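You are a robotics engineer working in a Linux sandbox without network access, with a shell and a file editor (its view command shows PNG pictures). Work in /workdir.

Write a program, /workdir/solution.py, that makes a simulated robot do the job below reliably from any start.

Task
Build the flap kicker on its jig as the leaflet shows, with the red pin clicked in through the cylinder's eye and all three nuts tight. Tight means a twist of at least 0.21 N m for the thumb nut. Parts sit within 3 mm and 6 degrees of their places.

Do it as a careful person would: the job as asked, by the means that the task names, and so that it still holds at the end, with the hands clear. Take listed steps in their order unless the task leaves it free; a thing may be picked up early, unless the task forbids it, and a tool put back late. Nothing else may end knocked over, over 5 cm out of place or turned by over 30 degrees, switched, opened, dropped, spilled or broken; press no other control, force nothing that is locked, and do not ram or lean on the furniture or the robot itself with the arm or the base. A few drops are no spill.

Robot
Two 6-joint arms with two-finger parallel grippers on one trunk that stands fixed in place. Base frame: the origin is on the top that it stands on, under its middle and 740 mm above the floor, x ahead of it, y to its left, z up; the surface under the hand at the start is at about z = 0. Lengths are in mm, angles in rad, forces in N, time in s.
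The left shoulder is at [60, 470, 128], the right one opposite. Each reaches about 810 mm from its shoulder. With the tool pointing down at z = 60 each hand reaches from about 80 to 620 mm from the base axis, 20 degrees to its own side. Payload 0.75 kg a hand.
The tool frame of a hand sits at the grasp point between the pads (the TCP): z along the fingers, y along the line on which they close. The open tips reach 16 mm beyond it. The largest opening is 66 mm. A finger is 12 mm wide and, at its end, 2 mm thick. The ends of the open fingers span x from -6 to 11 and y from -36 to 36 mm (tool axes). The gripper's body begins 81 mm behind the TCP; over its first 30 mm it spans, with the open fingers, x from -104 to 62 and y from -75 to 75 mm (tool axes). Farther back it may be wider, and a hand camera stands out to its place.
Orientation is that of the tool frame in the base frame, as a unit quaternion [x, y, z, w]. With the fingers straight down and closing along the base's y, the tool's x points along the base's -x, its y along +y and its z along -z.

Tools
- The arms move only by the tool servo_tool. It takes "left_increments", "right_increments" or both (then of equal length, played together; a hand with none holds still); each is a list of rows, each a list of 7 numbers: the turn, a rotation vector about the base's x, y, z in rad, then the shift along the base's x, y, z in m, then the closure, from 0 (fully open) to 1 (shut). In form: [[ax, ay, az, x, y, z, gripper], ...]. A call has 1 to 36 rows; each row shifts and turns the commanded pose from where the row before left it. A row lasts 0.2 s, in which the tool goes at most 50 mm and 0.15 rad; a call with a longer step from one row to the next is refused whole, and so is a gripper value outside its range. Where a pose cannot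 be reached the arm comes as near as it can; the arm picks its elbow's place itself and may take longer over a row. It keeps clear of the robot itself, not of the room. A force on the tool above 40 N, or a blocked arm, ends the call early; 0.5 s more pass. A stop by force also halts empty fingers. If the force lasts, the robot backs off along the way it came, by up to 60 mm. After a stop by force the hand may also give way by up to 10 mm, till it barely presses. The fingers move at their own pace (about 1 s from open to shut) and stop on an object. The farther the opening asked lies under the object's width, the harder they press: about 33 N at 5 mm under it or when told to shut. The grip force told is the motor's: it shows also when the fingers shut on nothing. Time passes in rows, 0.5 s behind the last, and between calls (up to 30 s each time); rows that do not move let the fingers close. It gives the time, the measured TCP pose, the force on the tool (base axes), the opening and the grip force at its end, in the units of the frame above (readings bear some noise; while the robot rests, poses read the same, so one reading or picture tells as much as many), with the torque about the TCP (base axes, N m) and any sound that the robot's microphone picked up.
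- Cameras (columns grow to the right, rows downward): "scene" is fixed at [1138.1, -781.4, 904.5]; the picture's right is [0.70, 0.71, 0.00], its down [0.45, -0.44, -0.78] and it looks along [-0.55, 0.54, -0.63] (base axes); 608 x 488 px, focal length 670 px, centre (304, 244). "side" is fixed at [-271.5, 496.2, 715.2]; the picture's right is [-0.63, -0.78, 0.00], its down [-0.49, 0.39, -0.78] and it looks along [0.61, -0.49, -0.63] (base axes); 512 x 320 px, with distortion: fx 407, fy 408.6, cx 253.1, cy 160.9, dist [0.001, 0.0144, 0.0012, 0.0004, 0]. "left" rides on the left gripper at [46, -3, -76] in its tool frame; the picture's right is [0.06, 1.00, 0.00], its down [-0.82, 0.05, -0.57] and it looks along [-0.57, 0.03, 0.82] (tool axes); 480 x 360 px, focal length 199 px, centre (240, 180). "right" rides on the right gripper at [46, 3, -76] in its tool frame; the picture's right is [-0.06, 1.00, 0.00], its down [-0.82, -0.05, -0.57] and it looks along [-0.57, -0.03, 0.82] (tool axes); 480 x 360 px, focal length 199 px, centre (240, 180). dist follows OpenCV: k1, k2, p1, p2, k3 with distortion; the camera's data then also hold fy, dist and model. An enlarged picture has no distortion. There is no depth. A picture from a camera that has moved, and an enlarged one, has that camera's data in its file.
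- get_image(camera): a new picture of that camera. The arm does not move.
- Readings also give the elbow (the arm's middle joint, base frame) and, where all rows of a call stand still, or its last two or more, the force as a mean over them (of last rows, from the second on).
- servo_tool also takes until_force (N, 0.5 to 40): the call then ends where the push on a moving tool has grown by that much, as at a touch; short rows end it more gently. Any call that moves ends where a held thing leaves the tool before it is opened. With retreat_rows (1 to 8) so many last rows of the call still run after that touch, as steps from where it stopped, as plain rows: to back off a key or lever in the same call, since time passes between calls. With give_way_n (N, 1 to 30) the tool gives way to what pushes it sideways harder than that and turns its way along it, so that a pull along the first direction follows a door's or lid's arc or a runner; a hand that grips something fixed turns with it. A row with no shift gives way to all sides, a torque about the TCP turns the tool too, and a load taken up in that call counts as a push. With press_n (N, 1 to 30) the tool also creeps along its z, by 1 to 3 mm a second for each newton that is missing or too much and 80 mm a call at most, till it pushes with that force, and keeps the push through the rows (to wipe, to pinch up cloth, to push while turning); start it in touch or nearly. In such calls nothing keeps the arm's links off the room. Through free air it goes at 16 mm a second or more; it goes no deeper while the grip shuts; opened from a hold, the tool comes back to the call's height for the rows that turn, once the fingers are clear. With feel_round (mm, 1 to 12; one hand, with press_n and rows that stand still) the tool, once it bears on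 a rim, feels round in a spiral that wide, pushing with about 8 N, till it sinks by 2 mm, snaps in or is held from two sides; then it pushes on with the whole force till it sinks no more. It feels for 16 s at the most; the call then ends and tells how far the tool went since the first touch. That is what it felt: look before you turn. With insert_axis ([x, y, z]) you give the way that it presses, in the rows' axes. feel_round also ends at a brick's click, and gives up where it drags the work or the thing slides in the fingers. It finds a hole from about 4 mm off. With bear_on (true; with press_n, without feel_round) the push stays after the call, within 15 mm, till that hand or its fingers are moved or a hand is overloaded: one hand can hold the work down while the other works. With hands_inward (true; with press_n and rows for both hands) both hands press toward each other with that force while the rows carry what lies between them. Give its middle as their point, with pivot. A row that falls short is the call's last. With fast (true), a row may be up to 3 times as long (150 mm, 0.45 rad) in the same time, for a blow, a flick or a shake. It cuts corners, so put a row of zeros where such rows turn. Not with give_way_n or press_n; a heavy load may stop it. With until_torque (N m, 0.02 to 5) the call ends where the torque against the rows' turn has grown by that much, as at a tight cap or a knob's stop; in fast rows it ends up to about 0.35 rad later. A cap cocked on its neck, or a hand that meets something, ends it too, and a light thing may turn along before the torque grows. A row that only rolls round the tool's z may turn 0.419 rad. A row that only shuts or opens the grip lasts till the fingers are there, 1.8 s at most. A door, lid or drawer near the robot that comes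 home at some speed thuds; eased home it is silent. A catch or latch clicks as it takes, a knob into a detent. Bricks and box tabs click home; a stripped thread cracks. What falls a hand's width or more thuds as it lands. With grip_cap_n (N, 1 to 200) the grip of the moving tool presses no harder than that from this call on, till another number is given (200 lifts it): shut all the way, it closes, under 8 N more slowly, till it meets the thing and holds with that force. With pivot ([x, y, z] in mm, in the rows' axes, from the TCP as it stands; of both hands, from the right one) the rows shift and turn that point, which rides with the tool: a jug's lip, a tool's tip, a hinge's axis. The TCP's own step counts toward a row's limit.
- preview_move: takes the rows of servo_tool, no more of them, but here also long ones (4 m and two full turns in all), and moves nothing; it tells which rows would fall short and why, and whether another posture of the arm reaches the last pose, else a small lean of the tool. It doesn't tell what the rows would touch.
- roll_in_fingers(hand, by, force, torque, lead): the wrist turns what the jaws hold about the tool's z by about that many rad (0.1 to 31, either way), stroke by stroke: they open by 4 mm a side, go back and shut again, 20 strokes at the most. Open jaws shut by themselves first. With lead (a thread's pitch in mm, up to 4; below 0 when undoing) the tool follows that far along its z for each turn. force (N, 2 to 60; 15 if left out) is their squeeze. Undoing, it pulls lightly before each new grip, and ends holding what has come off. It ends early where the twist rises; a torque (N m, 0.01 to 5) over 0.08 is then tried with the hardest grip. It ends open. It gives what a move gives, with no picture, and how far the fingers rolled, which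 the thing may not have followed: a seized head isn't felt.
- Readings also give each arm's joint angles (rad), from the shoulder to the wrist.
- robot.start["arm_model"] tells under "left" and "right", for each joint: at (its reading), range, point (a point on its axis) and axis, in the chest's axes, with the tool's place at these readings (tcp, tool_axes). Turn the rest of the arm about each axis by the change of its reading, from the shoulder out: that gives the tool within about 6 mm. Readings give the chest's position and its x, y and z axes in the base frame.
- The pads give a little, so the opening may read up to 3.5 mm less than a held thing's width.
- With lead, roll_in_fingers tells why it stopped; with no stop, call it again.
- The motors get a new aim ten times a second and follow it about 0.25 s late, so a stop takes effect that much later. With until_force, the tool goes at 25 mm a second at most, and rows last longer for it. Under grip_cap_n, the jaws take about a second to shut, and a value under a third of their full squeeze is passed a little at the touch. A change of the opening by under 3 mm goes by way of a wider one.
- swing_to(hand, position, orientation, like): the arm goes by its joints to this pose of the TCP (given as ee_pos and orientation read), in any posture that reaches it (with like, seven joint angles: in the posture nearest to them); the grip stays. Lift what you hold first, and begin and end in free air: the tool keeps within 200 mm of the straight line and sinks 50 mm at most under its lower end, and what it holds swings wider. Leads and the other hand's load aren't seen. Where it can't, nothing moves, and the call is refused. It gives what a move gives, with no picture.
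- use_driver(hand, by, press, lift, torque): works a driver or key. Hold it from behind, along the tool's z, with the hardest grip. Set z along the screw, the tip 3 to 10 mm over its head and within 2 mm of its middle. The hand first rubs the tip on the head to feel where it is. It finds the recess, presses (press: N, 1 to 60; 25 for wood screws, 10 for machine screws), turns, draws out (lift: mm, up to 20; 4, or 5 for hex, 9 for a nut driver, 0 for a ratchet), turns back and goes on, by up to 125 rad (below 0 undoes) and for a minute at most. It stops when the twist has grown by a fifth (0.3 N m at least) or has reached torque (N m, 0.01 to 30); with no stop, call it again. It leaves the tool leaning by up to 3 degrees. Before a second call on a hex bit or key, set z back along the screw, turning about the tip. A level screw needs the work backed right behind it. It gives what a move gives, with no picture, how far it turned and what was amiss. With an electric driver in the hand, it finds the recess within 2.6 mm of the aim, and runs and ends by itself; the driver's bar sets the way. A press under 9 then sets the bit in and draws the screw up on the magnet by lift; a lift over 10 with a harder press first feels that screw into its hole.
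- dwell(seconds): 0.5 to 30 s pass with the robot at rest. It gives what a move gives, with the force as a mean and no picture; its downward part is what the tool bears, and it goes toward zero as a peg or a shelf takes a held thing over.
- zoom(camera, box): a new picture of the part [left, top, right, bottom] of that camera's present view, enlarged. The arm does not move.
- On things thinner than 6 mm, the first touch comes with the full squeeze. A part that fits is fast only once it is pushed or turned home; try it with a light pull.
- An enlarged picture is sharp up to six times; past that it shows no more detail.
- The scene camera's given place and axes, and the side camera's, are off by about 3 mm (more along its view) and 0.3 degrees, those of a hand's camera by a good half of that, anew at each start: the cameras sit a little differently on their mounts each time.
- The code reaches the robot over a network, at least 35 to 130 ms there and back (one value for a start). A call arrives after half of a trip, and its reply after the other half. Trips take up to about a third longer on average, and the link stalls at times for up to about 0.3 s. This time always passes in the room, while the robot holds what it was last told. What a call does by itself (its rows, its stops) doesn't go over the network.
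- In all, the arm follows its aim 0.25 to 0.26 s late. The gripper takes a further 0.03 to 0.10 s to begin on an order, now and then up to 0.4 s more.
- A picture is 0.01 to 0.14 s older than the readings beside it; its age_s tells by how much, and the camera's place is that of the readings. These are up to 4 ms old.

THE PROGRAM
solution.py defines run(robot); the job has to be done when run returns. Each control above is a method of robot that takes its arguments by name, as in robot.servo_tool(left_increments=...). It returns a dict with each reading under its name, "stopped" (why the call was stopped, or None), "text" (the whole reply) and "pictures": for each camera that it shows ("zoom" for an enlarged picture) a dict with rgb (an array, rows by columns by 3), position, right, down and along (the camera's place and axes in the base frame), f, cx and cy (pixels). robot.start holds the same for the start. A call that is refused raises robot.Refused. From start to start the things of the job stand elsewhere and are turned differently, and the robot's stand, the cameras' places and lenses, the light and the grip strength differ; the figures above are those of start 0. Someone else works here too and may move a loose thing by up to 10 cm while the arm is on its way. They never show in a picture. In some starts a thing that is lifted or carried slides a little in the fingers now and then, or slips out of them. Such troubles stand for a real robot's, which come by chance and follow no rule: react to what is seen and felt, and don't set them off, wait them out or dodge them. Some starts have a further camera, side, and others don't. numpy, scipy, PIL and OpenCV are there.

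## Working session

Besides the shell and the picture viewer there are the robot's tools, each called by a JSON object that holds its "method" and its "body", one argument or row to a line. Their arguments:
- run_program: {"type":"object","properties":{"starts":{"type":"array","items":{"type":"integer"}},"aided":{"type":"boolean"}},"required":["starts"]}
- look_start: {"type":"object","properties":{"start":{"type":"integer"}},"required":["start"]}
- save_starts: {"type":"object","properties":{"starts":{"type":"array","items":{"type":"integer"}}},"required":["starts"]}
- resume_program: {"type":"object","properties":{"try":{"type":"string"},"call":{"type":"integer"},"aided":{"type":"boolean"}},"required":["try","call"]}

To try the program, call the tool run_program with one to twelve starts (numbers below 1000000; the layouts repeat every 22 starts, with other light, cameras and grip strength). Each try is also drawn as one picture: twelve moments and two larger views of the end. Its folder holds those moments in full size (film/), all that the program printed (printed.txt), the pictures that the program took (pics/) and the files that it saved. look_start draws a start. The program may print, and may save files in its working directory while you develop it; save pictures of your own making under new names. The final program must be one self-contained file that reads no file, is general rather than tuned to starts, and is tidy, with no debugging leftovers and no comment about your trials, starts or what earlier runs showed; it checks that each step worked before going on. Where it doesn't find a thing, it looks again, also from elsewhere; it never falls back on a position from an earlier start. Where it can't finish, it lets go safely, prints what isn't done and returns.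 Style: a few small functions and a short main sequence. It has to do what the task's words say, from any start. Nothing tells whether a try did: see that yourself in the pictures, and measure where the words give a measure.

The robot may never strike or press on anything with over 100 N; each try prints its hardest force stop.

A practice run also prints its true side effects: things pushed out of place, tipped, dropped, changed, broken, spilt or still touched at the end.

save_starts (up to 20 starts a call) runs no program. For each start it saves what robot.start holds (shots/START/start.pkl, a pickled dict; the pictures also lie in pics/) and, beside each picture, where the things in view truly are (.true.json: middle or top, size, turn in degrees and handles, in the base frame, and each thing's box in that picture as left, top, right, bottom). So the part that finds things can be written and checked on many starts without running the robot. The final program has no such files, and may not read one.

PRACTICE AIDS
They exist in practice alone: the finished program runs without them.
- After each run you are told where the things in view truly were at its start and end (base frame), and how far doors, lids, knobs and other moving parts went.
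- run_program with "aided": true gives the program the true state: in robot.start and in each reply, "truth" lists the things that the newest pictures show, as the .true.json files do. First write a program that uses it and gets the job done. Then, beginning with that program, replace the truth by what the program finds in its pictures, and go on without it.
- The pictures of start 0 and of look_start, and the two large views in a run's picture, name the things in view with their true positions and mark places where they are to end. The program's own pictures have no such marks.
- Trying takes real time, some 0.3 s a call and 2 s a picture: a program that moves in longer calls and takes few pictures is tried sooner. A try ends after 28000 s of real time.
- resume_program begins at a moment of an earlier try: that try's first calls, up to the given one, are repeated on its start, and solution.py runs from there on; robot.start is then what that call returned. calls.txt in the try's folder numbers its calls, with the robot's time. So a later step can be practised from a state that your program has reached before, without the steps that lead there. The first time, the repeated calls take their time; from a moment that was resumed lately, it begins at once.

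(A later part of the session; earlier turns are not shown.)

```bash
cd /workdir; cat src/10_geometry.py src/20_shapes.py src/40_vision.py
```

```text
"""Builds the flap kicker on its jig with two arms and their hand cameras.

Each arm first calibrates itself on the jig and surveys its half of the table. The parts are then
fitted in the leaflet's order; each is located by laying its known edges on the camera's picture,
before it is gripped, while it is held, and once it is in place.

Lengths are in mm, angles in rad. Poses are 4 x 4 matrices in the jig's frame: its origin lies on
the table under the knee of the lower plate, x points away from the robot and z up.
"""
import functools
import itertools
from collections import namedtuple
from contextlib import suppress

import cv2
import numpy as np
from numpy.linalg import inv, norm
from scipy.optimize import least_squares
from scipy.spatial import ConvexHull
from scipy.spatial.distance import cdist
from scipy.spatial.transform import Rotation

X, Y, Z = range(3)
DEGREE = np.pi / 180


class Trouble(Exception):
    """A step has not worked."""


# ---------------------------------------------------------------- geometry

def shift(x=0, y=0, z=0):
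    T = np.eye(4)
    T[:3, 3] = x, y, z
    return T


def turn(axis, angle):
    """A turn about one axis, or a stack of them for an array of angles."""
    T = np.tile(np.eye(4), np.shape(angle) + (1, 1))
    i, j = (axis + 1) % 3, (axis + 2) % 3
    T[..., i, i] = T[..., j, j] = np.cos(angle)
    T[..., j, i], T[..., i, j] = np.sin(angle), -np.sin(angle)
    return T


def above(T, *heights):
    return [shift(z=height) @ T for height in heights]


def to_vector(T):
    return np.r_[Rotation.from_matrix(T[:3, :3]).as_rotvec(), T[:3, 3]]


def to_pose(vector):
    T = shift(*vector[3:])
    T[:3, :3] = Rotation.from_rotvec(vector[:3]).as_matrix()
    return T


def carry(T, points):
    """The points moved by a pose, or by each of a stack of poses."""
    moved = np.atleast_2d(points) @ np.swapaxes(T[..., :3, :3], -1, -2) + T[..., None, :3, 3]
    return moved[..., 0, :] if np.ndim(points) == 1 else moved


def circle(radius, count=16):
    angles = (np.arange(count) + 0.5) * 2 * np.pi / count
    return radius * np.c_[np.cos(angles), np.sin(angles)]


def rectangle(x0, x1, y0, y1, chamfer=0):
    c = chamfer
    if not c:
        return np.array([(x0, y0), (x1, y0), (x1, y1), (x0, y1)], float)
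    return np.array([(x0 + c, y0), (x1 - c, y0), (x1, y0 + c), (x1, y1 - c),
                     (x1 - c, y1), (x0 + c, y1), (x0, y1 - c), (x0, y0 + c)], float)


def at_height(xy, z):
    return np.c_[xy, np.full(len(xy), z)]


def segment(a, b, pitch):
    """Points along a line, each followed by the line's direction."""
    a, b = np.array(a, float), np.array(b, float)
    count = max(2, int(norm(b - a) / pitch))
    share = (np.arange(count)[:, None] + 0.5) / count
    return np.c_[a + share * (b - a), np.tile((b - a) / norm(b - a), (count, 1))]


class Shape:
    """A rigid thing: its sharp edges, its round sides, its convex solids and its coloured spots."""

    def __init__(self, pitch=1.5):
        self.pitch, self.edges, self.spots = pitch, np.zeros((0, 6)), np.zeros((0, 3))
        self.barrels, self.solids, self.planes, self.colours = [], [], [], []

    def line(self, a, b):
        self.edges = np.r_[self.edges, segment(a, b, self.pitch)]

    def outline(self, corners, z, frame=shift()):
        corners = carry(frame, at_height(corners, z))
        for a, b in zip(corners, np.roll(corners, -1, 0)):
            self.line(a, b)

    def rim(self, radius, z, frame=shift()):
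        unit = circle(1, max(12, int(2 * np.pi * radius / self.pitch)))
        tangents = at_height(unit[:, ::-1] * [-1, 1], 0) @ frame[:3, :3].T
        self.edges = np.r_[self.edges, np.c_[carry(frame, at_height(radius * unit, z)), tangents]]

    def hull(self, points):
        self.solids.append(np.array(points, float))
        self.planes.append(np.unique(ConvexHull(points).equations.round(6), axis=0))

    def prism(self, corners, z0, z1, frame=shift()):
        self.hull(carry(frame, np.r_[at_height(corners, z0), at_height(corners, z1)]))

    def barrel(self, radius, z0, z1, frame=shift()):
        self.barrels.append((radius, z0, z1, frame))
        self.prism(circle(radius), z0, z1, frame)

    def paint(self, colour, xy, z, frame=shift()):
        self.spots = np.r_[self.spots, carry(frame, at_height(xy, z))]
        self.colours += [colour] * len(xy)

    def include(self, other, T):
        self.edges = np.r_[self.edges, np.c_[carry(T, other.edges[:, :3]), other.edges[:, 3:] @ T[:3, :3].T]]
        self.barrels += [(*size, T @ frame) for *size, frame in other.barrels]
        for solid in other.solids:
            self.hull(carry(T, solid))

    def contains(self, points, margin):
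        return np.any([(points @ planes[:, :3].T + planes[:, 3]).max(1) < margin for planes in self.planes], 0)

    def hides(self, points, eye, margin=-0.4):
        """Which of the points the solids hide from the eye."""
        hidden = np.zeros(len(points), bool)
        for planes in self.planes:
            gap = points @ planes[:, :3].T + planes[:, 3] - margin
            slope = (eye - points) @ planes[:, :3].T + 1e-9
            enters = np.where(slope < 0, -gap / slope, 0).max(1)
            hidden |= enters < np.where(slope > 0, -gap / slope, 1).min(1)
        return hidden

    def seen_from(self, eye):
        """The edges and outlines that show from the eye."""
        edges = [self.edges]
        for radius, z0, z1, frame in self.barrels:
            x, y, _ = carry(inv(frame), eye)
            spread = np.arccos(radius / max(radius, np.hypot(x, y)))
            for side in turn(Z, np.arctan2(y, x) + np.array([spread, -spread])):
                edges.append(segment(*carry(frame @ side, [(radius, 0, z0), (radius, 0, z1)]), self.pitch))
        edges = np.vstack(edges)
        return edges[~self.hides(edges[:, :3], eye)]

    def corners(self):
        return np.vstack(self.solids)


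# ---------------------------------------------------------------- the things of the job

LEFT_LEG = [(28, 0), (82, 138), (76, 150), (50, 150), (36, 138), (-28, 0)]
RIGHT_LEG = [(-28, 0), (26, -138), (40, -150), (66, -150), (72, -138), (28, 0)]
BIG_HOLE, PIN_HOLE, POST = shift(52, 122), shift(12.7, 30.1), shift(147.7, -40.5)
STUDS = [shift(32.3, 76.1), shift(10, -28), shift(45.3, -126)]
DOWELS = [shift(23, -63.9), shift(31.5, -87.9)]
RAM_AXIS = PIN_HOLE @ turn(Z, np.arctan2(*(POST - PIN_HOLE)[[Y, X], 3]))
LOWER_TOP, UPPER_TOP, STUD_TOP = 30, 64, 79.2


def add_plate(shape, z):
    for height in (z, z + 8):
        shape.outline(LEFT_LEG + RIGHT_LEG[1:-1], height)
    for leg in (LEFT_LEG, RIGHT_LEG):
        shape.prism(leg, z, z + 8)
    along = np.linspace(-135, 135, 28)
    for across in (-14, 14):
        shape.paint("blue", np.c_[across + abs(along) * np.where(along > 0, 0.43, 0.355), along], z + 8)
    shape.pitch = 2
    shape.rim(10.5, z + 8, BIG_HOLE)
    shape.rim(4.5, z + 8, PIN_HOLE)


def jig_shape():
    shape = Shape(4)
    base = rectangle(-25, 175, -170, 170, 12)
    shape.outline(base, 12)
    shape.prism(base, 0, 12)
    add_plate(shape, LOWER_TOP - 8)
    pegs = [(stud, 4, STUD_TOP) for stud in STUDS] + [(dowel, 3, 45.7) for dowel in DOWELS] + [(POST, 4, 52)]
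    for frame, radius, top in pegs:
        shape.barrel(radius, 12, top - 1, frame)
        shape.rim(radius - 1, top, frame)
    shape.barrel(6, LOWER_TOP, 55, STUDS[2])
    for x, y in rectangle(-10.5, 160.5, -155, 155):
        shape.prism(circle(4.8, 8), 12, 17, shift(x, y))
    shape.prism(rectangle(59, 73, -15, 15), 12, 29, RAM_AXIS)
    shape.prism(rectangle(116, 132, -13, 13), 12, 29, RAM_AXIS)
    for side in (1, -1):
        shape.prism(rectangle(59, 73, 15 * side, 21 * side), 12, 38, RAM_AXIS)
    return shape


def plate_shape():
    shape = Shape(4)
    add_plate(shape, 0)
    for stud in STUDS:
        shape.rim(4.5, 8, stud)
    return shape


def tube_shape(radius, bore, height, colour):
    shape = Shape()
    shape.barrel(radius, 0, height)
    for z in (0.2, height - 0.2):
        shape.rim(0.97 * radius, z)
        shape.rim(bore + 0.35, z)
    for z in (0, height):
        shape.paint(colour, circle((radius + bore) / 2), z)
    for z in (0.25 * height, 0.75 * height):
        shape.paint(colour, circle(radius), z)
    return shape


def bush_shape():
    shape = Shape()
    shape.barrel(17, 7, 33)
    shape.barrel(10, 1.6, 38.4)
    shape.prism(circle(8.6), 0, 40)
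    for side in (1, -1):
        for radius, z in ((17, 13), (10, 18.4), (8.6, 20), (5.9, 20)):
            shape.rim(radius, 20 + side * z)
        shape.paint("gold", circle(14), 20 + side * 13)
        shape.paint("gold", circle(17), 20 + side * 7)
    return shape


def nut_shape():
    shape = Shape()
    shape.barrel(8.9, 0.5, 5)
    shape.barrel(14.4, 6, 16)
    shape.prism(circle(13), 5, 17)
    shape.prism(circle(8.4), 0, 5)
    for radius, z in ((13.05, 17), (4.6, 16.7), (13.05, 5), (8.6, 0.2), (4.6, 0.3)):
        shape.rim(radius, z)
    for radius, z in ((9, 17), (14.4, 11), (11, 5)):
        shape.paint("grey", circle(radius), z)
    return shape


def finger_shape():
    """The origin lies between the two holes; the blade points along -y."""
    shape = Shape()
    block = rectangle(-21.7, 21.7, -8.76, 8.76, 2.9)
    blade = np.array([(-3.87, -8.76), (-3.87, -39.1), (-8.65, -50.9), (-19.5, -60.1),
                      (-15.75, -65.5), (-2, -55.5), (3.87, -39.3), (3.87, -8.76)])
    shape.prism(block, 0, 25)
    for k in range(3):
        shape.prism(blade[[k, k + 1, 6 - k, 7 - k]], 0, 25)
    for z in (0, 25):
        shape.outline(block, z)
        for a, b in zip(blade, blade[1:]):
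            shape.line([*a, z], [*b, z])
        for x in (-12.7, 12.7):
            shape.rim(3.6, z, shift(x))
        shape.paint("grey", np.c_[np.zeros(8), np.linspace(4, -36, 8)], z)
    for x, y in (*block, *blade[3:5]):
        shape.line((x, y, 0), (x, y, 25))
    for x in (-3.87, 3.87):
        shape.paint("grey", np.c_[np.full(4, x), np.linspace(-14, -36, 4)], 12.5)
    shape.paint("grey", np.c_[np.linspace(-15, 15, 4), np.full(4, -8.76)], 12.5)
    return shape


def cylinder_shape():
    """The origin lies under the rod's eye; the rear eye lies along +x."""
    shape = Shape(2)
    for eye in (shift(), shift(152.5)):
        shape.barrel(11, 8, 20, eye)
        for radius, z in ((11, 20), (5, 19.6), (11, 8)):
            shape.rim(radius, z, eye)
    for block in (shift(64), shift(129)):
        shape.prism(rectangle(-8, 8, -14, 14), 0, 28, block)
        shape.outline(rectangle(-7.8, 7.8, -13.7, 13.7), 27.7, block)
        shape.outline(rectangle(-7.8, 7.8, -13.7, 13.7), 0.3, block)
        for x, y in rectangle(-7.8, 7.8, -13.7, 13.7):
            shape.line(*carry(block, [(x, y, 0), (x, y, 28)]))
        shape.barrel(5, 28, 34.5, block)
        shape.rim(4.9, 34.5, block)
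        shape.paint("blue", circle(2, 8), 35, block)
        shape.paint("blue", circle(5, 8), 32, block)
        shape.paint("dark", rectangle(-4, 4, -10, 10), 28, block)
        shape.paint("dark", rectangle(-4, 4, -14, 14), 14, block)
    lengthwise = shift(z=14) @ turn(Y, np.pi / 2)
    shape.barrel(13, 72, 121, lengthwise)
    shape.barrel(4, 20, 56, lengthwise)
    return shape


def pin_shape():
    """The origin lies under the head; the shaft points along -z."""
    shape = Shape()
    shape.barrel(9, 0.5, 15)
    shape.rim(8.7, 0)
    shape.rim(8.4, 15.8)
    shape.barrel(4, -39, 0)
    shape.rim(2.2, -45.8)
    shape.prism(circle(2.2), -46, -39)
    for z in (4, 8, 12):
        shape.paint("red", circle(9), z)
    shape.paint("red", circle(5), 16)
    return shape


def block_shape():
    shape = Shape(2)
    top = rectangle(-24.5, 24.5, -24.5, 24.5, 4)
    shape.outline(top, 34)
    shape.rim(4.7, 34)
    shape.prism(top, 0, 34)
    shape.paint("gold", circle(18), 34)
    return shape


def rest_shape():
    """The plywood rest, in the frame of the plate that lies on it."""
    shape = Shape()
    shape.prism(rectangle(-21, 81, -97, 97), -18, -9)
    for side in (1, -1):
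        shape.prism(rectangle(-21, 81, 82 * side, 97 * side), -18, 0)
    return shape


def leaflet_shape():
    """The origin lies in the middle of the board's foot."""
    shape = Shape(3)
    shape.line((0, -210, 0), (0, 210, 0))
    for y in (-210, 210):
        shape.line((0, y, 0), (15, y, 30))
    shape.hull([(x, y, z) for x, z in ((1, 0), (195, 0), (140, 268), (133, 268)) for y in (-225, 225)])
    return shape


def robot_shape():
    """The mast and the feet of the arms, in the robot's frame."""
    shape = Shape()
    shape.prism(circle(52), 0, 80)
    shape.prism(circle(28), 0, 900)
    for side in (1, -1):
        foot = shift(SHOULDER[X], side * SHOULDER[Y])
        shape.prism(circle(108), 0, 25, foot)
        shape.prism(circle(70), 0, 150, foot)
        shape.prism(rectangle(-210, -60, -55, 55), 0, 70, foot)
    return shape


def unseen_shape():
    """Room left for what has not been seen yet: low parts anywhere, the leaflet behind the jig."""
    shape = Shape()
    shape.prism(rectangle(-400, 700, -900, 900), 0, 90)
    shape.prism(rectangle(260, 700, -900, 900), 0, 270)
    return shape


# ---------------------------------------------------------------- vision

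VIEW_SIZE = np.array([480, 360])


def camera_place(shot):
    T = shift(*shot["position"])
    T[:3, :3] = Rotation.from_matrix(np.transpose([shot["right"], shot["down"], shot["along"]])).as_matrix()
    return T


def sample(image, pixels):
    pixels = np.clip(pixels - 0.5, -9, 9999).astype(np.float32)
    return cv2.remap(image, pixels[..., 0], pixels[..., 1], cv2.INTER_LINEAR, borderMode=cv2.BORDER_REPLICATE)


class Picture:
    """A picture from a hand camera, with the camera's place and what may block its view."""

    def __init__(self, arm, shot):
        self.arm, self.q, self.gripper = arm, arm.q, gripper_shape(arm.opening)
        self.f, self.centre = shot["f"], np.array([shot["cx"], shot["cy"]])
        self.size = np.array(shot["rgb"].shape[1::-1])
        self.rgb = cv2.GaussianBlur(shot["rgb"].astype(np.float32), (0, 0), 0.7)
        self.tone = 16 * np.sqrt(self.rgb)

    @property
    def tool(self):
        return self.arm.tool(self.q)

    @property
    def place(self):
        return self.tool @ self.arm.mount

    def project(self, points):
        """The pixels and depths of points."""
        seen = carry(inv(self.place), points)
        return self.centre + self.f * seen[..., :2] / np.maximum(seen[..., 2:], 1), seen[..., 2]

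    def shows(self, points, blockers):
        pixels, depth = self.project(points)
        shown = np.all((pixels > 3) & (pixels < self.size - 3), -1) & (depth > 20)
        for shape, T in blockers:
            back = inv(T)
            shown[shown] = ~shape.hides(carry(back, points[shown]), carry(back, self.place[:3, 3]), 0.5)
        return shown


def snap(arm, points=None, margin=0.0):
    """A picture from the hand's camera, enlarged to these points and a margin around them."""
    if points is None:
        return Picture(arm, arm.robot.get_image(camera=arm.name)["pictures"][arm.name])
    lens = arm.robot.start["pictures"][arm.name]
    seen = carry(inv(arm.tool() @ arm.mount), points)
    scale = lens["f"] / np.maximum(seen[:, 2:], 20)
    pixels = seen[:, :2] * scale + (lens["cx"], lens["cy"])
    low, high = (np.clip(p, 0, VIEW_SIZE) for p in ((pixels - margin * scale).min(0), (pixels + margin * scale).max(0)))
    size = np.ceil(np.clip(((high - low) / VIEW_SIZE).max(), 1 / 6, 0.99) * 120) * VIEW_SIZE / 120
    corner = np.clip((low + high - size) / 2, 0, VIEW_SIZE - size).round()
    box = [int(v) for v in (*corner, *corner + size)]
    return Picture(arm, arm.robot.zoom(camera=arm.name, box=box)["pictures"]["zoom"])


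def find_edges(picture, pixels, normals, reach):
    """How far along each normal the clearest edge within reach lies, and how strong it is."""
    steps = np.arange(-np.ceil(reach) - 1, np.ceil(reach) + 1.1, 0.5)
    lines = pixels[:, None] + steps[:, None] * normals[:, None]
    along = (normals[:, ::-1] * [1, -1])[:, None]
    profile = sum(sample(picture.tone, lines + k * along) for k in (-1.2, 0, 1.2)) / 3
    slope = norm(profile[:, 2:] - profile[:, :-2], axis=-1) / np.sqrt(3)
    a, b, c, steps = slope[:, :-2], slope[:, 1:-1], slope[:, 2:], steps[2:-2]
    peaks = b * ((b >= a) & (b > c))
    best = np.argmax(np.sqrt(peaks) * np.exp(-0.5 * (steps / reach) ** 2), 1)
    a, b, c, peaks = (v[np.arange(len(pixels)), best] for v in (a, b, c, peaks))
    return steps[best] + 0.25 * np.clip((a - c) / np.minimum(a - 2 * b + c, -1e-6), -2, 2), peaks


def fit(shape, T, picture, spread, reaches, blockers=(), about=None):
    """Moves a shape until its edges lie on those in the picture.

    spread tells how far the pose may be off (three turns and three shifts, in the frame about);
    reaches are the distances at which edges are sought, round by round.
    Gives the pose, the share of the edges that were found, and the information gained.
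    """
    about = T if about is None else about
    start, total, prior = T, np.zeros(6), np.diag(1 / np.square(spread))
    edges = shape.seen_from(carry(inv(T), picture.place[:3, 3]))
    edges = edges[picture.shows(carry(T, edges[:, :3]), blockers)]
    if len(edges) < 12:
        return T, 0.0, 0 * prior
    for reach in reaches:
        points = carry(T, edges[:, :3])
        pixels, depth = picture.project(points)
        tangents = picture.project(points + 0.1 * edges[:, 3:] @ T[:3, :3].T)[0] - pixels
        normals = tangents[:, ::-1] * [1, -1] / (norm(tangents, axis=1, keepdims=True) + 1e-9)
        reach = max(1.8, reach * picture.f / np.median(depth))
        gaps, strength = find_edges(picture, pixels, normals, reach)
        pull = np.c_[normals * picture.f, -np.sum(normals * (pixels - picture.centre), 1)] / depth[:, None]
        pull = pull @ picture.place[:3, :3].T @ about[:3, :3]
        J = np.c_[np.cross(carry(inv(about), points), pull), pull]
        trust, step = np.clip(strength / 2 - 0.35, 0, 1), np.zeros(6)
        for _ in range(6):
            miss = (gaps - J @ step) / (reach / 2.5)
            weight = trust / (1 + miss ** 2) ** 2 / reach ** 2
            information = J.T @ (weight[:, None] * J)
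            step = np.linalg.solve(information + prior, J.T @ (weight * gaps) - prior @ total)
        total += step
        T = about @ to_pose(total) @ inv(about) @ start
    crowd = np.sum(cdist(pixels, pixels) < 3 * picture.f / np.median(depth), 1)
    return T, np.average(trust * (abs(miss) < 1.8), weights=1 / crowd), information


COLOURS = {
    "blue": lambda r, g, b: b > 1.7 * r + 0.1,
    "red": lambda r, g, b: r > 1.9 * g + 0.1,
    "gold": lambda r, g, b: (r > 1.5 * b + 0.05) & (r < 1.9 * g),
    "dark": lambda r, g, b: r + g + b < 1.7,
    "grey": lambda r, g, b: (r + g + b > 1.7) & (r < 1.3 * b) & (b < 1.3 * r),
}


def free_view(picture):
    """Weights for the pixels that fade out toward the picture's border and the gripper's fingers."""
    free = np.pad(np.ones(picture.size[::-1] - 2, np.uint8), 1)
    for solid in picture.gripper.solids:
        pixels = picture.project(carry(picture.tool, solid))[0]
        cv2.fillConvexPoly(free, cv2.convexHull(np.clip(pixels, -3e4, 3e4).astype(np.int32)), 0)
    return np.clip((cv2.distanceTransform(free, cv2.DIST_L2, 3) - 4) / 25, 0, 1)


class TopView:
    """Pictures merged into views from straight above, one for each height that is asked for."""
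    DIRECTIONS = 12

    def __init__(self, pictures, low, high, cell=1.5):
        self.cell, self.layers = cell, {}
        self.pictures = [(picture, free_view(picture)) for picture in pictures]
        self.xy = np.stack(np.meshgrid(*(np.arange(a, b, cell) for a, b in zip(low, high)), indexing="ij"), -1)

    def layer(self, z):
        """For this height: in percent, where edges of each direction run and where each colour shows."""
        if z not in self.layers:
            sums = np.zeros(self.xy.shape[:2] + (6,), np.float32)
            for picture, free in self.pictures:
                self.merge(picture, free, z, sums)
            cos, sin, *colour, seen = np.moveaxis(sums / (sums[..., 5:] + 1e-4), -1, 0)
            layer = {name: test(*colour) & (seen > 0.5) for name, test in COLOURS.items()}
            for k, angle in enumerate(np.arange(self.DIRECTIONS) * 2 * np.pi / self.DIRECTIONS):
                layer[k] = cos * np.cos(angle) + sin * np.sin(angle)
            self.layers[z] = {name: (100 * field).astype(np.int8) for name, field in layer.items()}
        return self.layers[z]

    def merge(self, picture, free, z, sums):
        coarse = self.xy[::8, ::8]
        cells = 8 * np.argwhere(sample(free, picture.project(np.insert(coarse, 2, z, -1))[0]) > 0)
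        if not len(cells):
            return
        window = tuple(slice(max(0, a - 8), b + 8) for a, b in zip(cells.min(0), cells.max(0)))
        points = np.insert(self.xy[window], 2, z, -1)
        pixels, depth = picture.project(points)
        rays = picture.place[:3, 3] - points
        weight = sample(free, pixels) * (depth > 20) * (rays[..., Z] / norm(rays, axis=-1)) ** 6
        tone = sample(picture.tone, pixels)
        dx, dy = cv2.Sobel(tone, -1, 0, 1) / 8, cv2.Sobel(tone, -1, 1, 0) / 8
        xx, yy, xy = ((a * b) @ np.full(3, 1 / 3, np.float32) for a, b in ((dx, dx), (dy, dy), (dx, dy)))
        edges = np.dstack([yy - xx, -2 * xy]) / (xx + yy + 6)[..., None]
        colour = (tone / np.percentile(picture.tone[::4, ::4], 65, axis=(0, 1))) ** 2
        sums[window] += np.dstack([edges, colour, np.ones(weight.shape)]) * weight[..., None]

    def agreement(self, names, points):
        """For each place of the view, the mean of these layers at these points around it."""
        total = np.zeros(self.xy.shape[:2], np.int16)
        h, w = total.shape
        for name, (i, j), z in zip(names, (points[:, :2] / self.cell).round().astype(int), points[:, Z]):
            total[max(0, -i):h - max(0, i), max(0, -j):w - max(0, j)] += \
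                self.layer(3 * round(z / 3))[name][max(0, i):h - max(0, -i), max(0, j):w - max(0, -j)]
        return total / np.float32(100 * max(1, len(points)))

    def matches(self, shape, rest, yaws, allowed):
        """For each of the yaws: the best score and the pose of a shape that rests so."""
        edges, up = shape.seen_from(carry(inv(rest), (0, 0, 1e4))), rest[Z, :3]
        edges = edges[~shape.hides(edges[:, :3] + 6.5 * up, 1e4 * up, 0.7) & (abs(edges[:, 3:] @ up) < 0.8)]
        edges = edges[np.argsort(-edges[:, :3] @ up, kind="stable")]
        edges = edges[np.unique((carry(rest, edges[:, :3])[:, :2] / self.cell).round(), True, axis=0)[1]]
        edges = edges[::len(edges) // 200 + 1]
        shown = ~shape.hides(shape.spots + 1.5 * up, 1e4 * up, 0.5)
        colours, spots = np.array(shape.colours)[shown], shape.spots[shown]
        for T in turn(Z, np.array(yaws) * DEGREE) @ rest:
            x, y, _ = (edges[:, 3:] @ T[:3, :3].T).T
            directions = (np.arctan2(y, x) / np.pi * self.DIRECTIONS).round().astype(int) % self.DIRECTIONS
            colour = self.agreement(colours, carry(T, spots))
            score = self.agreement(directions, carry(T, edges[:, :3])) + 0.5 * colour - 0.4 * (colour < 0.35)
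            cell = np.unravel_index(np.where(allowed, score, -1).argmax(), score.shape)
            yield score[cell], shift(*self.xy[cell]) @ T

    def search(self, *what):
        return max(self.matches(*what), key=lambda match: match[0])
```

View /workdir/runs/040_start58/film.png

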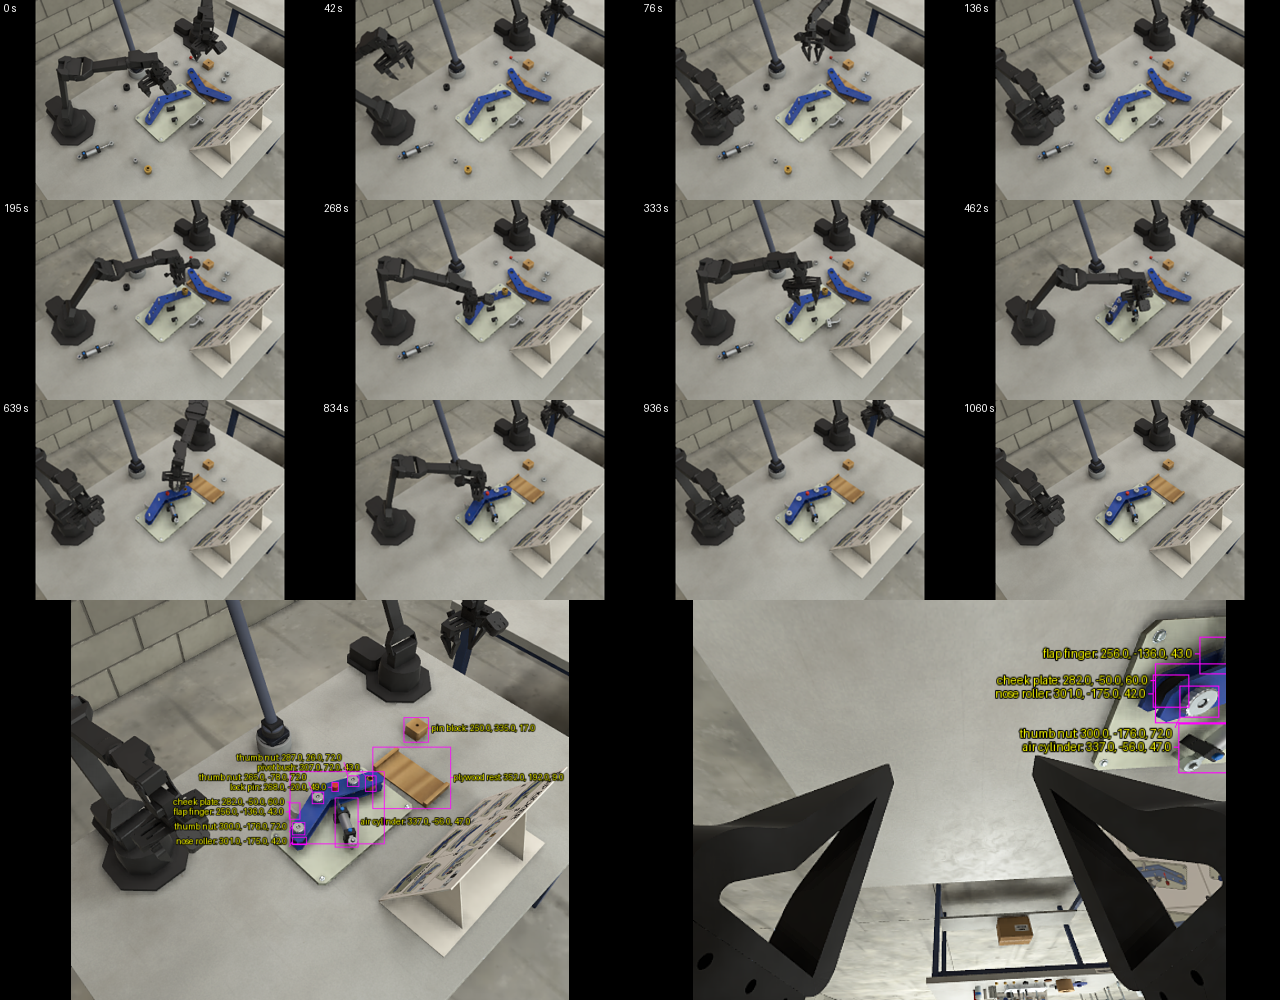

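```bash
cd /workdir; cat src/50_plan.py src/60_calib.py src/65_parts.py
```

```text
# ---------------------------------------------------------------- keeping clear

def skin(solid, pitch):
    """Points on the surface of a solid that is given as two rings of corners, one above the other."""
    low, high = np.split(np.array(solid, float), 2)
    rings = np.linspace(low, high, int(norm(high - low, axis=1).max() / pitch) + 2)
    return np.vstack([np.linspace(a, b, int(norm(b - a) / pitch) + 2)[1:]
                      for ring in rings for a, b in zip(ring, np.roll(ring, -1, 0))])


def box_skin(x0, x1, y, z0, z1, pitch=14):
    """Points on the sides and the front end of a box."""
    corners, front = rectangle(x0, x1, -y, y), np.mgrid[x0:x1:pitch, -y:y:pitch].reshape(2, -1).T
    return np.r_[skin(np.r_[at_height(corners, z0), at_height(corners, z1)], pitch), at_height(front, z1)]


HAND_BODY = np.vstack([box_skin(-28, 28, 82, -105, -68), box_skin(28, 68, 28, -100, -66),
                       box_skin(-118, -28, 33, -140, -88), box_skin(-42, 42, 52, -230, -120, 40)])
ELBOW_TO_WRIST = box_skin(-40, 40, 40, 0, FOREARM, 50)
DICE = np.random.default_rng(0)
NEVER = 1000  # the cost of a pose that collides or is out of reach


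@functools.lru_cache
def hand_points(*openings):
    points = [HAND_BODY]
    for opening, side in itertools.product(openings, (1, -1)):
        lower, upper = finger_corners(opening, side)
        points += [skin(lower, 7), skin(upper[:8], 10)]
    return np.vstack(points)


class Room:
    """Height maps of what stands on the table, grown by margins, and what it costs to be within each."""
    MARGINS, COSTS, CELL, HALF = (2, 4, 8, 14, 24), (NEVER, 4, 1.5, 0.6, 0.2), 2, 1000

    def __init__(self, placed):
        count = 2 * self.HALF // self.CELL
        height = np.full((count, count), -99, np.float32)
        for shape, T in placed:
            for solid, planes in zip(shape.solids, shape.planes):
                corners, planes = carry(T, solid), planes @ inv(T)
                (i0, j0), (i1, j1) = self.cells(corners.min(0)), self.cells(corners.max(0)) + 1
                xy = np.moveaxis(np.mgrid[i0:i1, j0:j1], 0, -1) * self.CELL - self.HALF
                up = planes[:, Z] + 1e-7
                z = -(xy @ planes[:, :2].T + planes[:, 3]) / up
                top, bottom = z[..., up > 0].min(-1), z[..., up < 0].max(-1)
                height[i0:i1, j0:j1] = np.maximum(height[i0:i1, j0:j1], np.where(top > bottom, top, -99))
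        self.maps = np.array([cv2.dilate(height, cv2.getStructuringElement(cv2.MORPH_ELLIPSE, (m | 1, m | 1))) + m
                              for m in self.MARGINS]).reshape(len(self.MARGINS), -1)

    def cells(self, points):
        return ((np.clip(points[..., :2], -self.HALF, self.HALF - 4) + self.HALF) / self.CELL + 0.5).astype(int)

    def heights(self, xy):
        """How high things stand at these places."""
        return np.maximum(self.maps[1, self.cells(xy) @ (2 * self.HALF // self.CELL, 1)] - self.MARGINS[1], 0)

    def crowding(self, points):
        """What it costs to have these points where they are; there is one cost for each set of points."""
        cells, z = self.cells(points) @ (2 * self.HALF // self.CELL, 1), points[..., Z]
        near = (z < self.maps[:, cells]).any(-1)
        return np.tensordot(self.COSTS, near, 1) + NEVER * (z < 1).any(-1)


def strain(arm, tools, leeway=0.0):
    """How awkward the arm's postures are for these tool poses.

    The hand should keep off the arm's own foot, the wrist off the axis of the waist, and the arm away from postures
    in which something went wrong.
    """
    q, foot = arm.joints(tools), carry(arm.base, (SHOULDER[X], arm.side * SHOULDER[Y], 47))
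    slack = np.minimum(q - LOWEST, HIGHEST - q)
    cramp = (158, 158, 222) - norm(carry(tools, [(0, 36, -45), (0, -36, -45), (-12, 0, -177)]) - foot, axis=-1)
    overhead = 90 - norm((carry(tools, (0, 0, -WRIST)) - foot)[..., :2], axis=-1)
    shunning = sum(np.exp(-np.square((q - bad) / (0.3, 0.3, 0.3, 0.5, 0.4, 1)).sum(-1)) for bad in arm.shunned)
    return (np.exp(-np.maximum(slack, 0) / 0.15).sum(-1) + 0.12 * q[..., 5] ** 2 + 0.5 * q[..., 3] ** 2
            + 0.7 * np.maximum(cramp.max(-1), 0) + 0.3 * np.maximum(overhead, 0) + 4 * shunning
            + NEVER * (slack < -leeway).any(-1))


def rate(arm, tools, room, points):
    """The cost of each tool pose: its posture, and how close these points of the hand come to anything."""
    cost = strain(arm, tools)
    for part in np.array_split(np.flatnonzero(cost < NEVER), len(tools) // 300 + 1):
        elbows = arm.base @ links(arm.joints(tools[part]), arm.side)[0]
        cost[part] += room.crowding(carry(tools[part], points)) + room.crowding(carry(elbows, ELBOW_TO_WRIST))
    return cost


def travel(arm, tool, room, load=np.zeros((0, 3))):
    """Takes the hand, and the points of its load, to a pose on the lowest route that is clear."""
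    goal, points = arm.joints(tool), np.vstack([hand_points(max(arm.opening, (1 - arm.closure) * FULL_OPENING)), load])

    def crowding(path):
        elbows, _, tools = (arm.base @ T for T in links(path + arm.offsets, arm.side))
        return room.crowding(carry(tools, points)) + room.crowding(carry(elbows, ELBOW_TO_WRIST))

    def route(height, detour=None):
        top = max(arm.tool()[Z, 3], tool[Z, 3]) + height
        vias = [arm.joints(shift(z=max(0, top - T[Z, 3])) @ T) for T in (arm.tool(), tool)]
        if detour is not None:
            vias.insert(1, np.mean(vias, 0) + detour)
        knots = [arm.q, *np.clip(vias, np.minimum(LOWEST, np.minimum(arm.q, goal)), HIGHEST), goal]
        path = np.vstack([np.linspace(a, b, int(abs(b - a).max() / 0.03) + 1) for a, b in zip(knots, knots[1:])])
        return crowding(path).sum() + 0.02 * len(path), knots[1:]

    heights = (-999, 0, 30, 60, 100, 150, 240)
    routes = [route(height) for height in heights]
    if min(cost for cost, _ in routes) >= NEVER:
        routes += [route(DICE.choice(heights), DICE.normal(0, (0.4, 0.3, 0.3, 0.3, 0.3, 0.8))) for _ in range(80)]
    arm.go(*min(routes, key=lambda pair: pair[0])[1])


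def attitudes(headings, pitches, rolls=(0,)):
    """Tool attitudes: the fingers point down, tipped ahead by pitch and sideways by roll (degrees)."""
    h, p, r = np.transpose(list(itertools.product(headings, pitches, rolls))) * DEGREE
    return turn(Z, h) @ turn(Y, -p) @ turn(X, r) @ DOWN


SIGHT_LINE = np.array([-0.22, 0, 0.975])  # in the tool's frame: the middle of the camera's free view


def viewpoint(arm, target, distance, room, extra=lambda tools: 0):
    """A good tool pose for looking at a point, from straight above if it can be had."""
    tools = attitudes(range(0, 360, 15), range(-30, 50, 10), range(-40, 41, 10))
    sight = tools[:, :3, :3] @ SIGHT_LINE
    tools[:, :3, 3] = target - distance * sight - tools[:, :3, :3] @ arm.mount[:3, 3]
    cost = strain(arm, tools) + 12 * (1 + sight[:, Z]) + 0.7 * abs(arm.joints(tools) - arm.q).max(1) + extra(tools)
    few = np.argsort(cost)[:200]
    cost = cost[few] + 3 * (rate(arm, tools[few], room, hand_points(arm.opening)) - strain(arm, tools[few]))
    if cost.min() >= NEVER:
        raise Trouble(f"the {arm.name} hand cannot look at {np.round(target)}")
    return tools[few[cost.argmin()]]


def look_at(arm, target, distance, room, extra=lambda tools: 0):
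    """Turns the hand's camera on a point, from another posture if the arm is stopped on its way."""
    for _ in range(3):
        try:
            return travel(arm, viewpoint(arm, target, distance, room, extra), room)
        except Trouble:
            arm.shunned.append(arm.q)
            arm.reset(arm.q)


# ---------------------------------------------------------------- calibration

JIG = jig_shape()
JIG_MIDDLE = np.array([55, 0, 30])
TILT = 0.003  # how far the direction of a calibrated camera may be off


def find_mount(arm):
    """Finds where the camera sits on the hand from where it sees the open fingers."""
    picture = Picture(arm, arm.robot.start["pictures"][arm.name])
    fingers = gripper_shape(arm.opening)
    fingers.planes = []
    T, found, _ = fit(fingers, arm.tool(), picture, [TILT] * 3 + [3] * 3, (6, 4, 2, 1, 0.5, 0.5), about=picture.place)
    if found > 0.6:
        arm.mount = arm.first_mount = inv(T) @ picture.place


def sight_jig(picture, span, turns):
    """Where the jig shows that the camera really stood, and how sure that is; None if it is not seen."""
    view = TopView([picture], (-span - 30, -span - 175), (span + 180, span + 175), 2 + span // 150)
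    score, T = view.search(JIG, shift(), turns, norm(view.xy, axis=-1) < span)
    T, found, information = fit(JIG, T, picture, [0.05] * 3 + [15] * 3, (5, 4, 3, 2, 1.5, 1, 0.7, 0.7),
                                [(picture.gripper, picture.tool)], picture.place)
    if found < 0.45:
        return None
    doubt = inv(information + 1e-6 * np.eye(6)) + np.diag(np.square([0.0017] * 3 + [0.4] * 3))
    return picture.q, inv(T) @ picture.place, np.linalg.cholesky(inv(doubt)).T


def adjust(arm, sightings):
    """Fits the arm's base, its joints' offsets and its camera's mount to sightings of the jig."""
    spread = np.array([0.002, 0.002, 1, 500, 500, 1] + [1e-4, 0.007, 0.007, 0.05, 0.05, 0.05] + [TILT] * 3 + [0.7] * 3)

    def misses(x):
        arm.base, arm.offsets, arm.mount = to_pose(x[:6]), x[6:12], arm.first_mount @ to_pose(x[12:])
        return np.concatenate([x / spread] + [weight @ to_vector(inv(arm.tool(q) @ arm.mount) @ place)
                                              for q, place, weight in sightings])

    guess = np.r_[to_vector(arm.base), arm.offsets, to_vector(inv(arm.first_mount) @ arm.mount)]
    scale = np.minimum(spread, [0.02] * 3 + [9] * 3 + [1] * 12)
    result = least_squares(misses, guess, x_scale=scale, loss="soft_l1", f_scale=2, max_nfev=25)
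    return norm(misses(result.x)[18:].reshape(-1, 6), axis=1)


def unseen_room(arm):
    return Room([(unseen_shape(), shift()), (robot_shape(), arm.base)])


def calibrate(arm):
    """Looks at the jig from several postures to learn where it stands and how the arm errs."""
    room = unseen_room(arm)
    for aside in (0, 150, -150):
        look_at(arm, JIG_MIDDLE + (0, aside, 0), 450, room)
        first = sight_jig(snap(arm, JIG_MIDDLE + [(0, aside, 0)], 300), 250, range(-40, 41, 4))
        if first:
            break
    else:
        raise Trouble("the jig is not to be seen")
    adjust(arm, [first])
    pictures, room = [], unseen_room(arm)
    for _ in range(9):
        def sameness(tools):
            seen = np.array([first[0]] + [picture.q for picture in pictures])
            return -5 * norm((arm.joints(tools)[:, None] - seen) * (3, 1.5, 1, 1, 0.5, 0.2), axis=-1).min(1)

        look_at(arm, JIG_MIDDLE, 330, room, sameness)
        pictures.append(snap(arm, JIG.corners(), 10))
        sightings = [s for s in (sight_jig(picture, 40, range(-6, 7, 2)) for picture in pictures) if s]
        misses = adjust(arm, sightings or [first])
        if np.sum(misses < 5) >= 4:
            return
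    raise Trouble(f"the {arm.name} arm's views of the jig do not agree")


# ---------------------------------------------------------------- the parts

Grip = namedtuple("Grip", "tool width opening cost")  # tool is the hand's pose in the part's frame
STYLES = [(PAD, 14, 0), (PAD + (0, 0, 2.5), 8, 6)]  # pad, spare opening and cost: deep and wide, or shallow and narrow


def grips_on(middle, width, across=(0,), rolls=(0,), cost=0.0):
    """The fingers close on the point middle, along the part's y axis once that is turned by across and rolled."""
    return [Grip(shift(*middle) @ turn(Z, heading * DEGREE) @ turn(X, roll * DEGREE) @ turn(Y, pitch * DEGREE)
                 @ DOWN @ shift(*-pad), width, min(FULL_OPENING, width + spare), cost + extra)
            for pad, spare, extra in STYLES for heading in across for roll in rolls for pitch in range(-180, 180, 5)]


def round_grips(diameter, height, length):
    """Grips on a round part: across it at this height, or from end to end."""
    return grips_on((0, 0, height), diameter) + grips_on((0, 0, length / 2), length, rolls=(90,), cost=12)[::6]


def plate_grips():
    """Grips across the plate's knee or just beside it; they are only as shallow as what lies under it demands."""
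    places = [(1.5, 0, 58.5, 90, 0), (7, 16.5, 50.4, 67, 12), (6, -17, 51.6, 109.5, 12)]
    return [grip for x, y, width, heading, cost in places for z, extra in ((1.5, 0), (4.5, 14), (6.5, 30))
            for grip in grips_on((x, y, z), width, (heading, heading + 180), cost=cost + extra)]


class Kind:
    """A kind of part: how it is recognised, how it may be gripped, and how it may rest.

    It counts as seen with at least this score in a view from above, and this share of its edges in a close look.
    A rest is given by the direction in the part that points down; the first is the one it comes in.
    Stages are the rests in which a hand may set it down, the most useful first.
    Its twin is the pose, turned over, in which it looks much the same; if it flips, it is the same.
    A lathed part is the same all round its z axis.
    """

    def __init__(self, name, shape, least, grips, rests, stages=(), twin=shift(), lathed=False, flips=False):
        self.name, self.shape, self.twin, self.lathed = name, shape, twin, lathed
        self.least_score, self.least_found = least
        self.skin = np.vstack([skin(solid, 8) for solid in shape.solids])
        self.middle = shape.spots.mean(0)
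        self.radius = norm(self.skin - self.middle, axis=1).max()
        self.rests = [self.resting(down) for down in rests]
        self.stages = [self.resting(down) for down in dict.fromkeys((rests[0], *stages, *rests))]
        self.symmetries = turn(Z, np.arange(0, 360, 15 if lathed else 360) * DEGREE)
        if flips:
            self.symmetries = np.r_[self.symmetries, self.symmetries @ self.twin]
        self.grips = [grip for grip in grips
                      if not shape.contains(carry(grip.tool, hand_points(grip.opening)), 2).any()]

    def resting(self, down):
        T = to_pose([*Rotation.align_vectors([(0, 0, -1)], [down])[0].as_rotvec(), 0, 0, 0])
        return shift(*-carry(T, self.middle)[:2], -self.bottom(T)) @ T

    def bottom(self, T):
        return carry(T, self.skin)[:, Z].min()

    def apart(self, a, b):
        """How far two poses of such a part are from being the same."""
        points = self.skin[::len(self.skin) // 20]
        return norm(carry(a @ self.symmetries, points) - carry(b, points), axis=-1).max(1).min()

    def yaws(self, rest):
        """The turns, in degrees, that can be told apart in this rest."""
        return [0] if self.lathed and abs(rest[Z, Z]) > 0.9 else range(0, 360, int(np.clip(320 / self.radius, 2, 12)))


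def turned_over(axis, height):
    return shift(z=height) @ turn(axis, np.pi)


UPRIGHT, LYING, LEANING, UPSIDE_DOWN = (0, 0, -1), (1, 0, 0), (0.66, 0, -0.75), (0, 0, 1)
PLATE = Kind("top plate", plate_shape(), (1.0, 0.7), plate_grips(), [UPRIGHT])
CYLINDER = Kind("cylinder", cylinder_shape(), (0.85, 0.5),
                grips_on((96, 0, 14), 26, (0, 180), (-70, -15, -8, 0, 8, 15, 70)),
                [UPRIGHT, (0, 1, 0), (0, -1, 0)], [(0, 0.5, -0.87), (0, -0.5, -0.87)], turned_over(X, 28))
BUSH = Kind("bush", bush_shape(), (0.95, 0.65), round_grips(34, 22, 40),
            [UPRIGHT, LYING, LEANING], twin=turned_over(X, 40), lathed=True, flips=True)
FINGER = Kind("flap finger", finger_shape(), (1.0, 0.65),
              grips_on((0, -24, 13), 7.7, (90, 270)) + grips_on((0, 0, 15), 43.4, (90, 270), cost=1)
              + grips_on((14.5, 0, 15), 17.5, (0, 180), cost=2) + grips_on((-14.5, 0, 15), 17.5, (0, 180), cost=2),
              [UPRIGHT, (0, 1, 0), (0.9, -0.43, 0), (-1, -0.04, 0), UPSIDE_DOWN], twin=turned_over(Y, 25))
PIN = Kind("pin", pin_shape(), (0.75, 0.55), grips_on((0, 0, 10), 18) + grips_on((0, 0, -20), 8, cost=12),
           [(1, 0, -0.13)], lathed=True)
ROLLER = Kind("roller", tube_shape(18, 6.5, 25, "dark"), (1.0, 0.55), round_grips(36, 13, 25),
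              [UPRIGHT, LYING], twin=turned_over(X, 25), lathed=True, flips=True)
NUT = Kind("nut", nut_shape(), (1.0, 0.55), round_grips(29.4, 10.5, 17),
           [UPRIGHT, LYING, UPSIDE_DOWN, LEANING], twin=turned_over(X, 17), lathed=True)
SLEEVE = Kind("sleeve", tube_shape(9.5, 4.5, 26, "grey"), (0.97, 0.55), round_grips(19, 14, 26),
              [UPRIGHT, LYING], twin=turned_over(X, 26), lathed=True, flips=True)
FINGER_PLACE = (DOWELS[0] + DOWELS[1]) / 2 @ turn(Z, np.arctan2(*(DOWELS[1] - DOWELS[0])[[Y, X], 3]))


class Part:
    """One part and where it is.

    It first touches at entry above its goal, slides down to its goal, and is fastened from there down to its home.
    Within leeway of its goal it is so well guided that it may be let go.
    """

    def __init__(self, kind, place, height, entry, travel=0, leeway=3):
        self.kind, self.entry, self.travel, self.leeway = kind, entry, travel, leeway
        self.home, self.goal = place @ shift(z=height), place @ shift(z=height + travel)
        self.pose, self.fitted, self.fastened = None, False, not travel
        self.last_seen, self.false_leads, self.tries = None, [], 0

    @property
    def done(self):
        return self.fitted and self.fastened


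def leaflet_steps():
    """The parts in the leaflet's order."""
    return [Part(BUSH, BIG_HOLE, 23, 7),
            *(Part(SLEEVE, stud, LOWER_TOP, STUD_TOP - LOWER_TOP) for stud in STUDS[:2]),
            Part(ROLLER, STUDS[2], LOWER_TOP, STUD_TOP - LOWER_TOP),
            Part(FINGER, FINGER_PLACE, LOWER_TOP, 15.7),
            Part(CYLINDER, RAM_AXIS, 29, 15),
            Part(PLATE, shift(), UPPER_TOP - 8, STUD_TOP - UPPER_TOP + 8, leeway=8),
            Part(PIN, PIN_HOLE, UPPER_TOP, 26, travel=20, leeway=6),
            *(Part(NUT, stud, UPPER_TOP, 7.7, travel=7.5) for stud in STUDS)]
```

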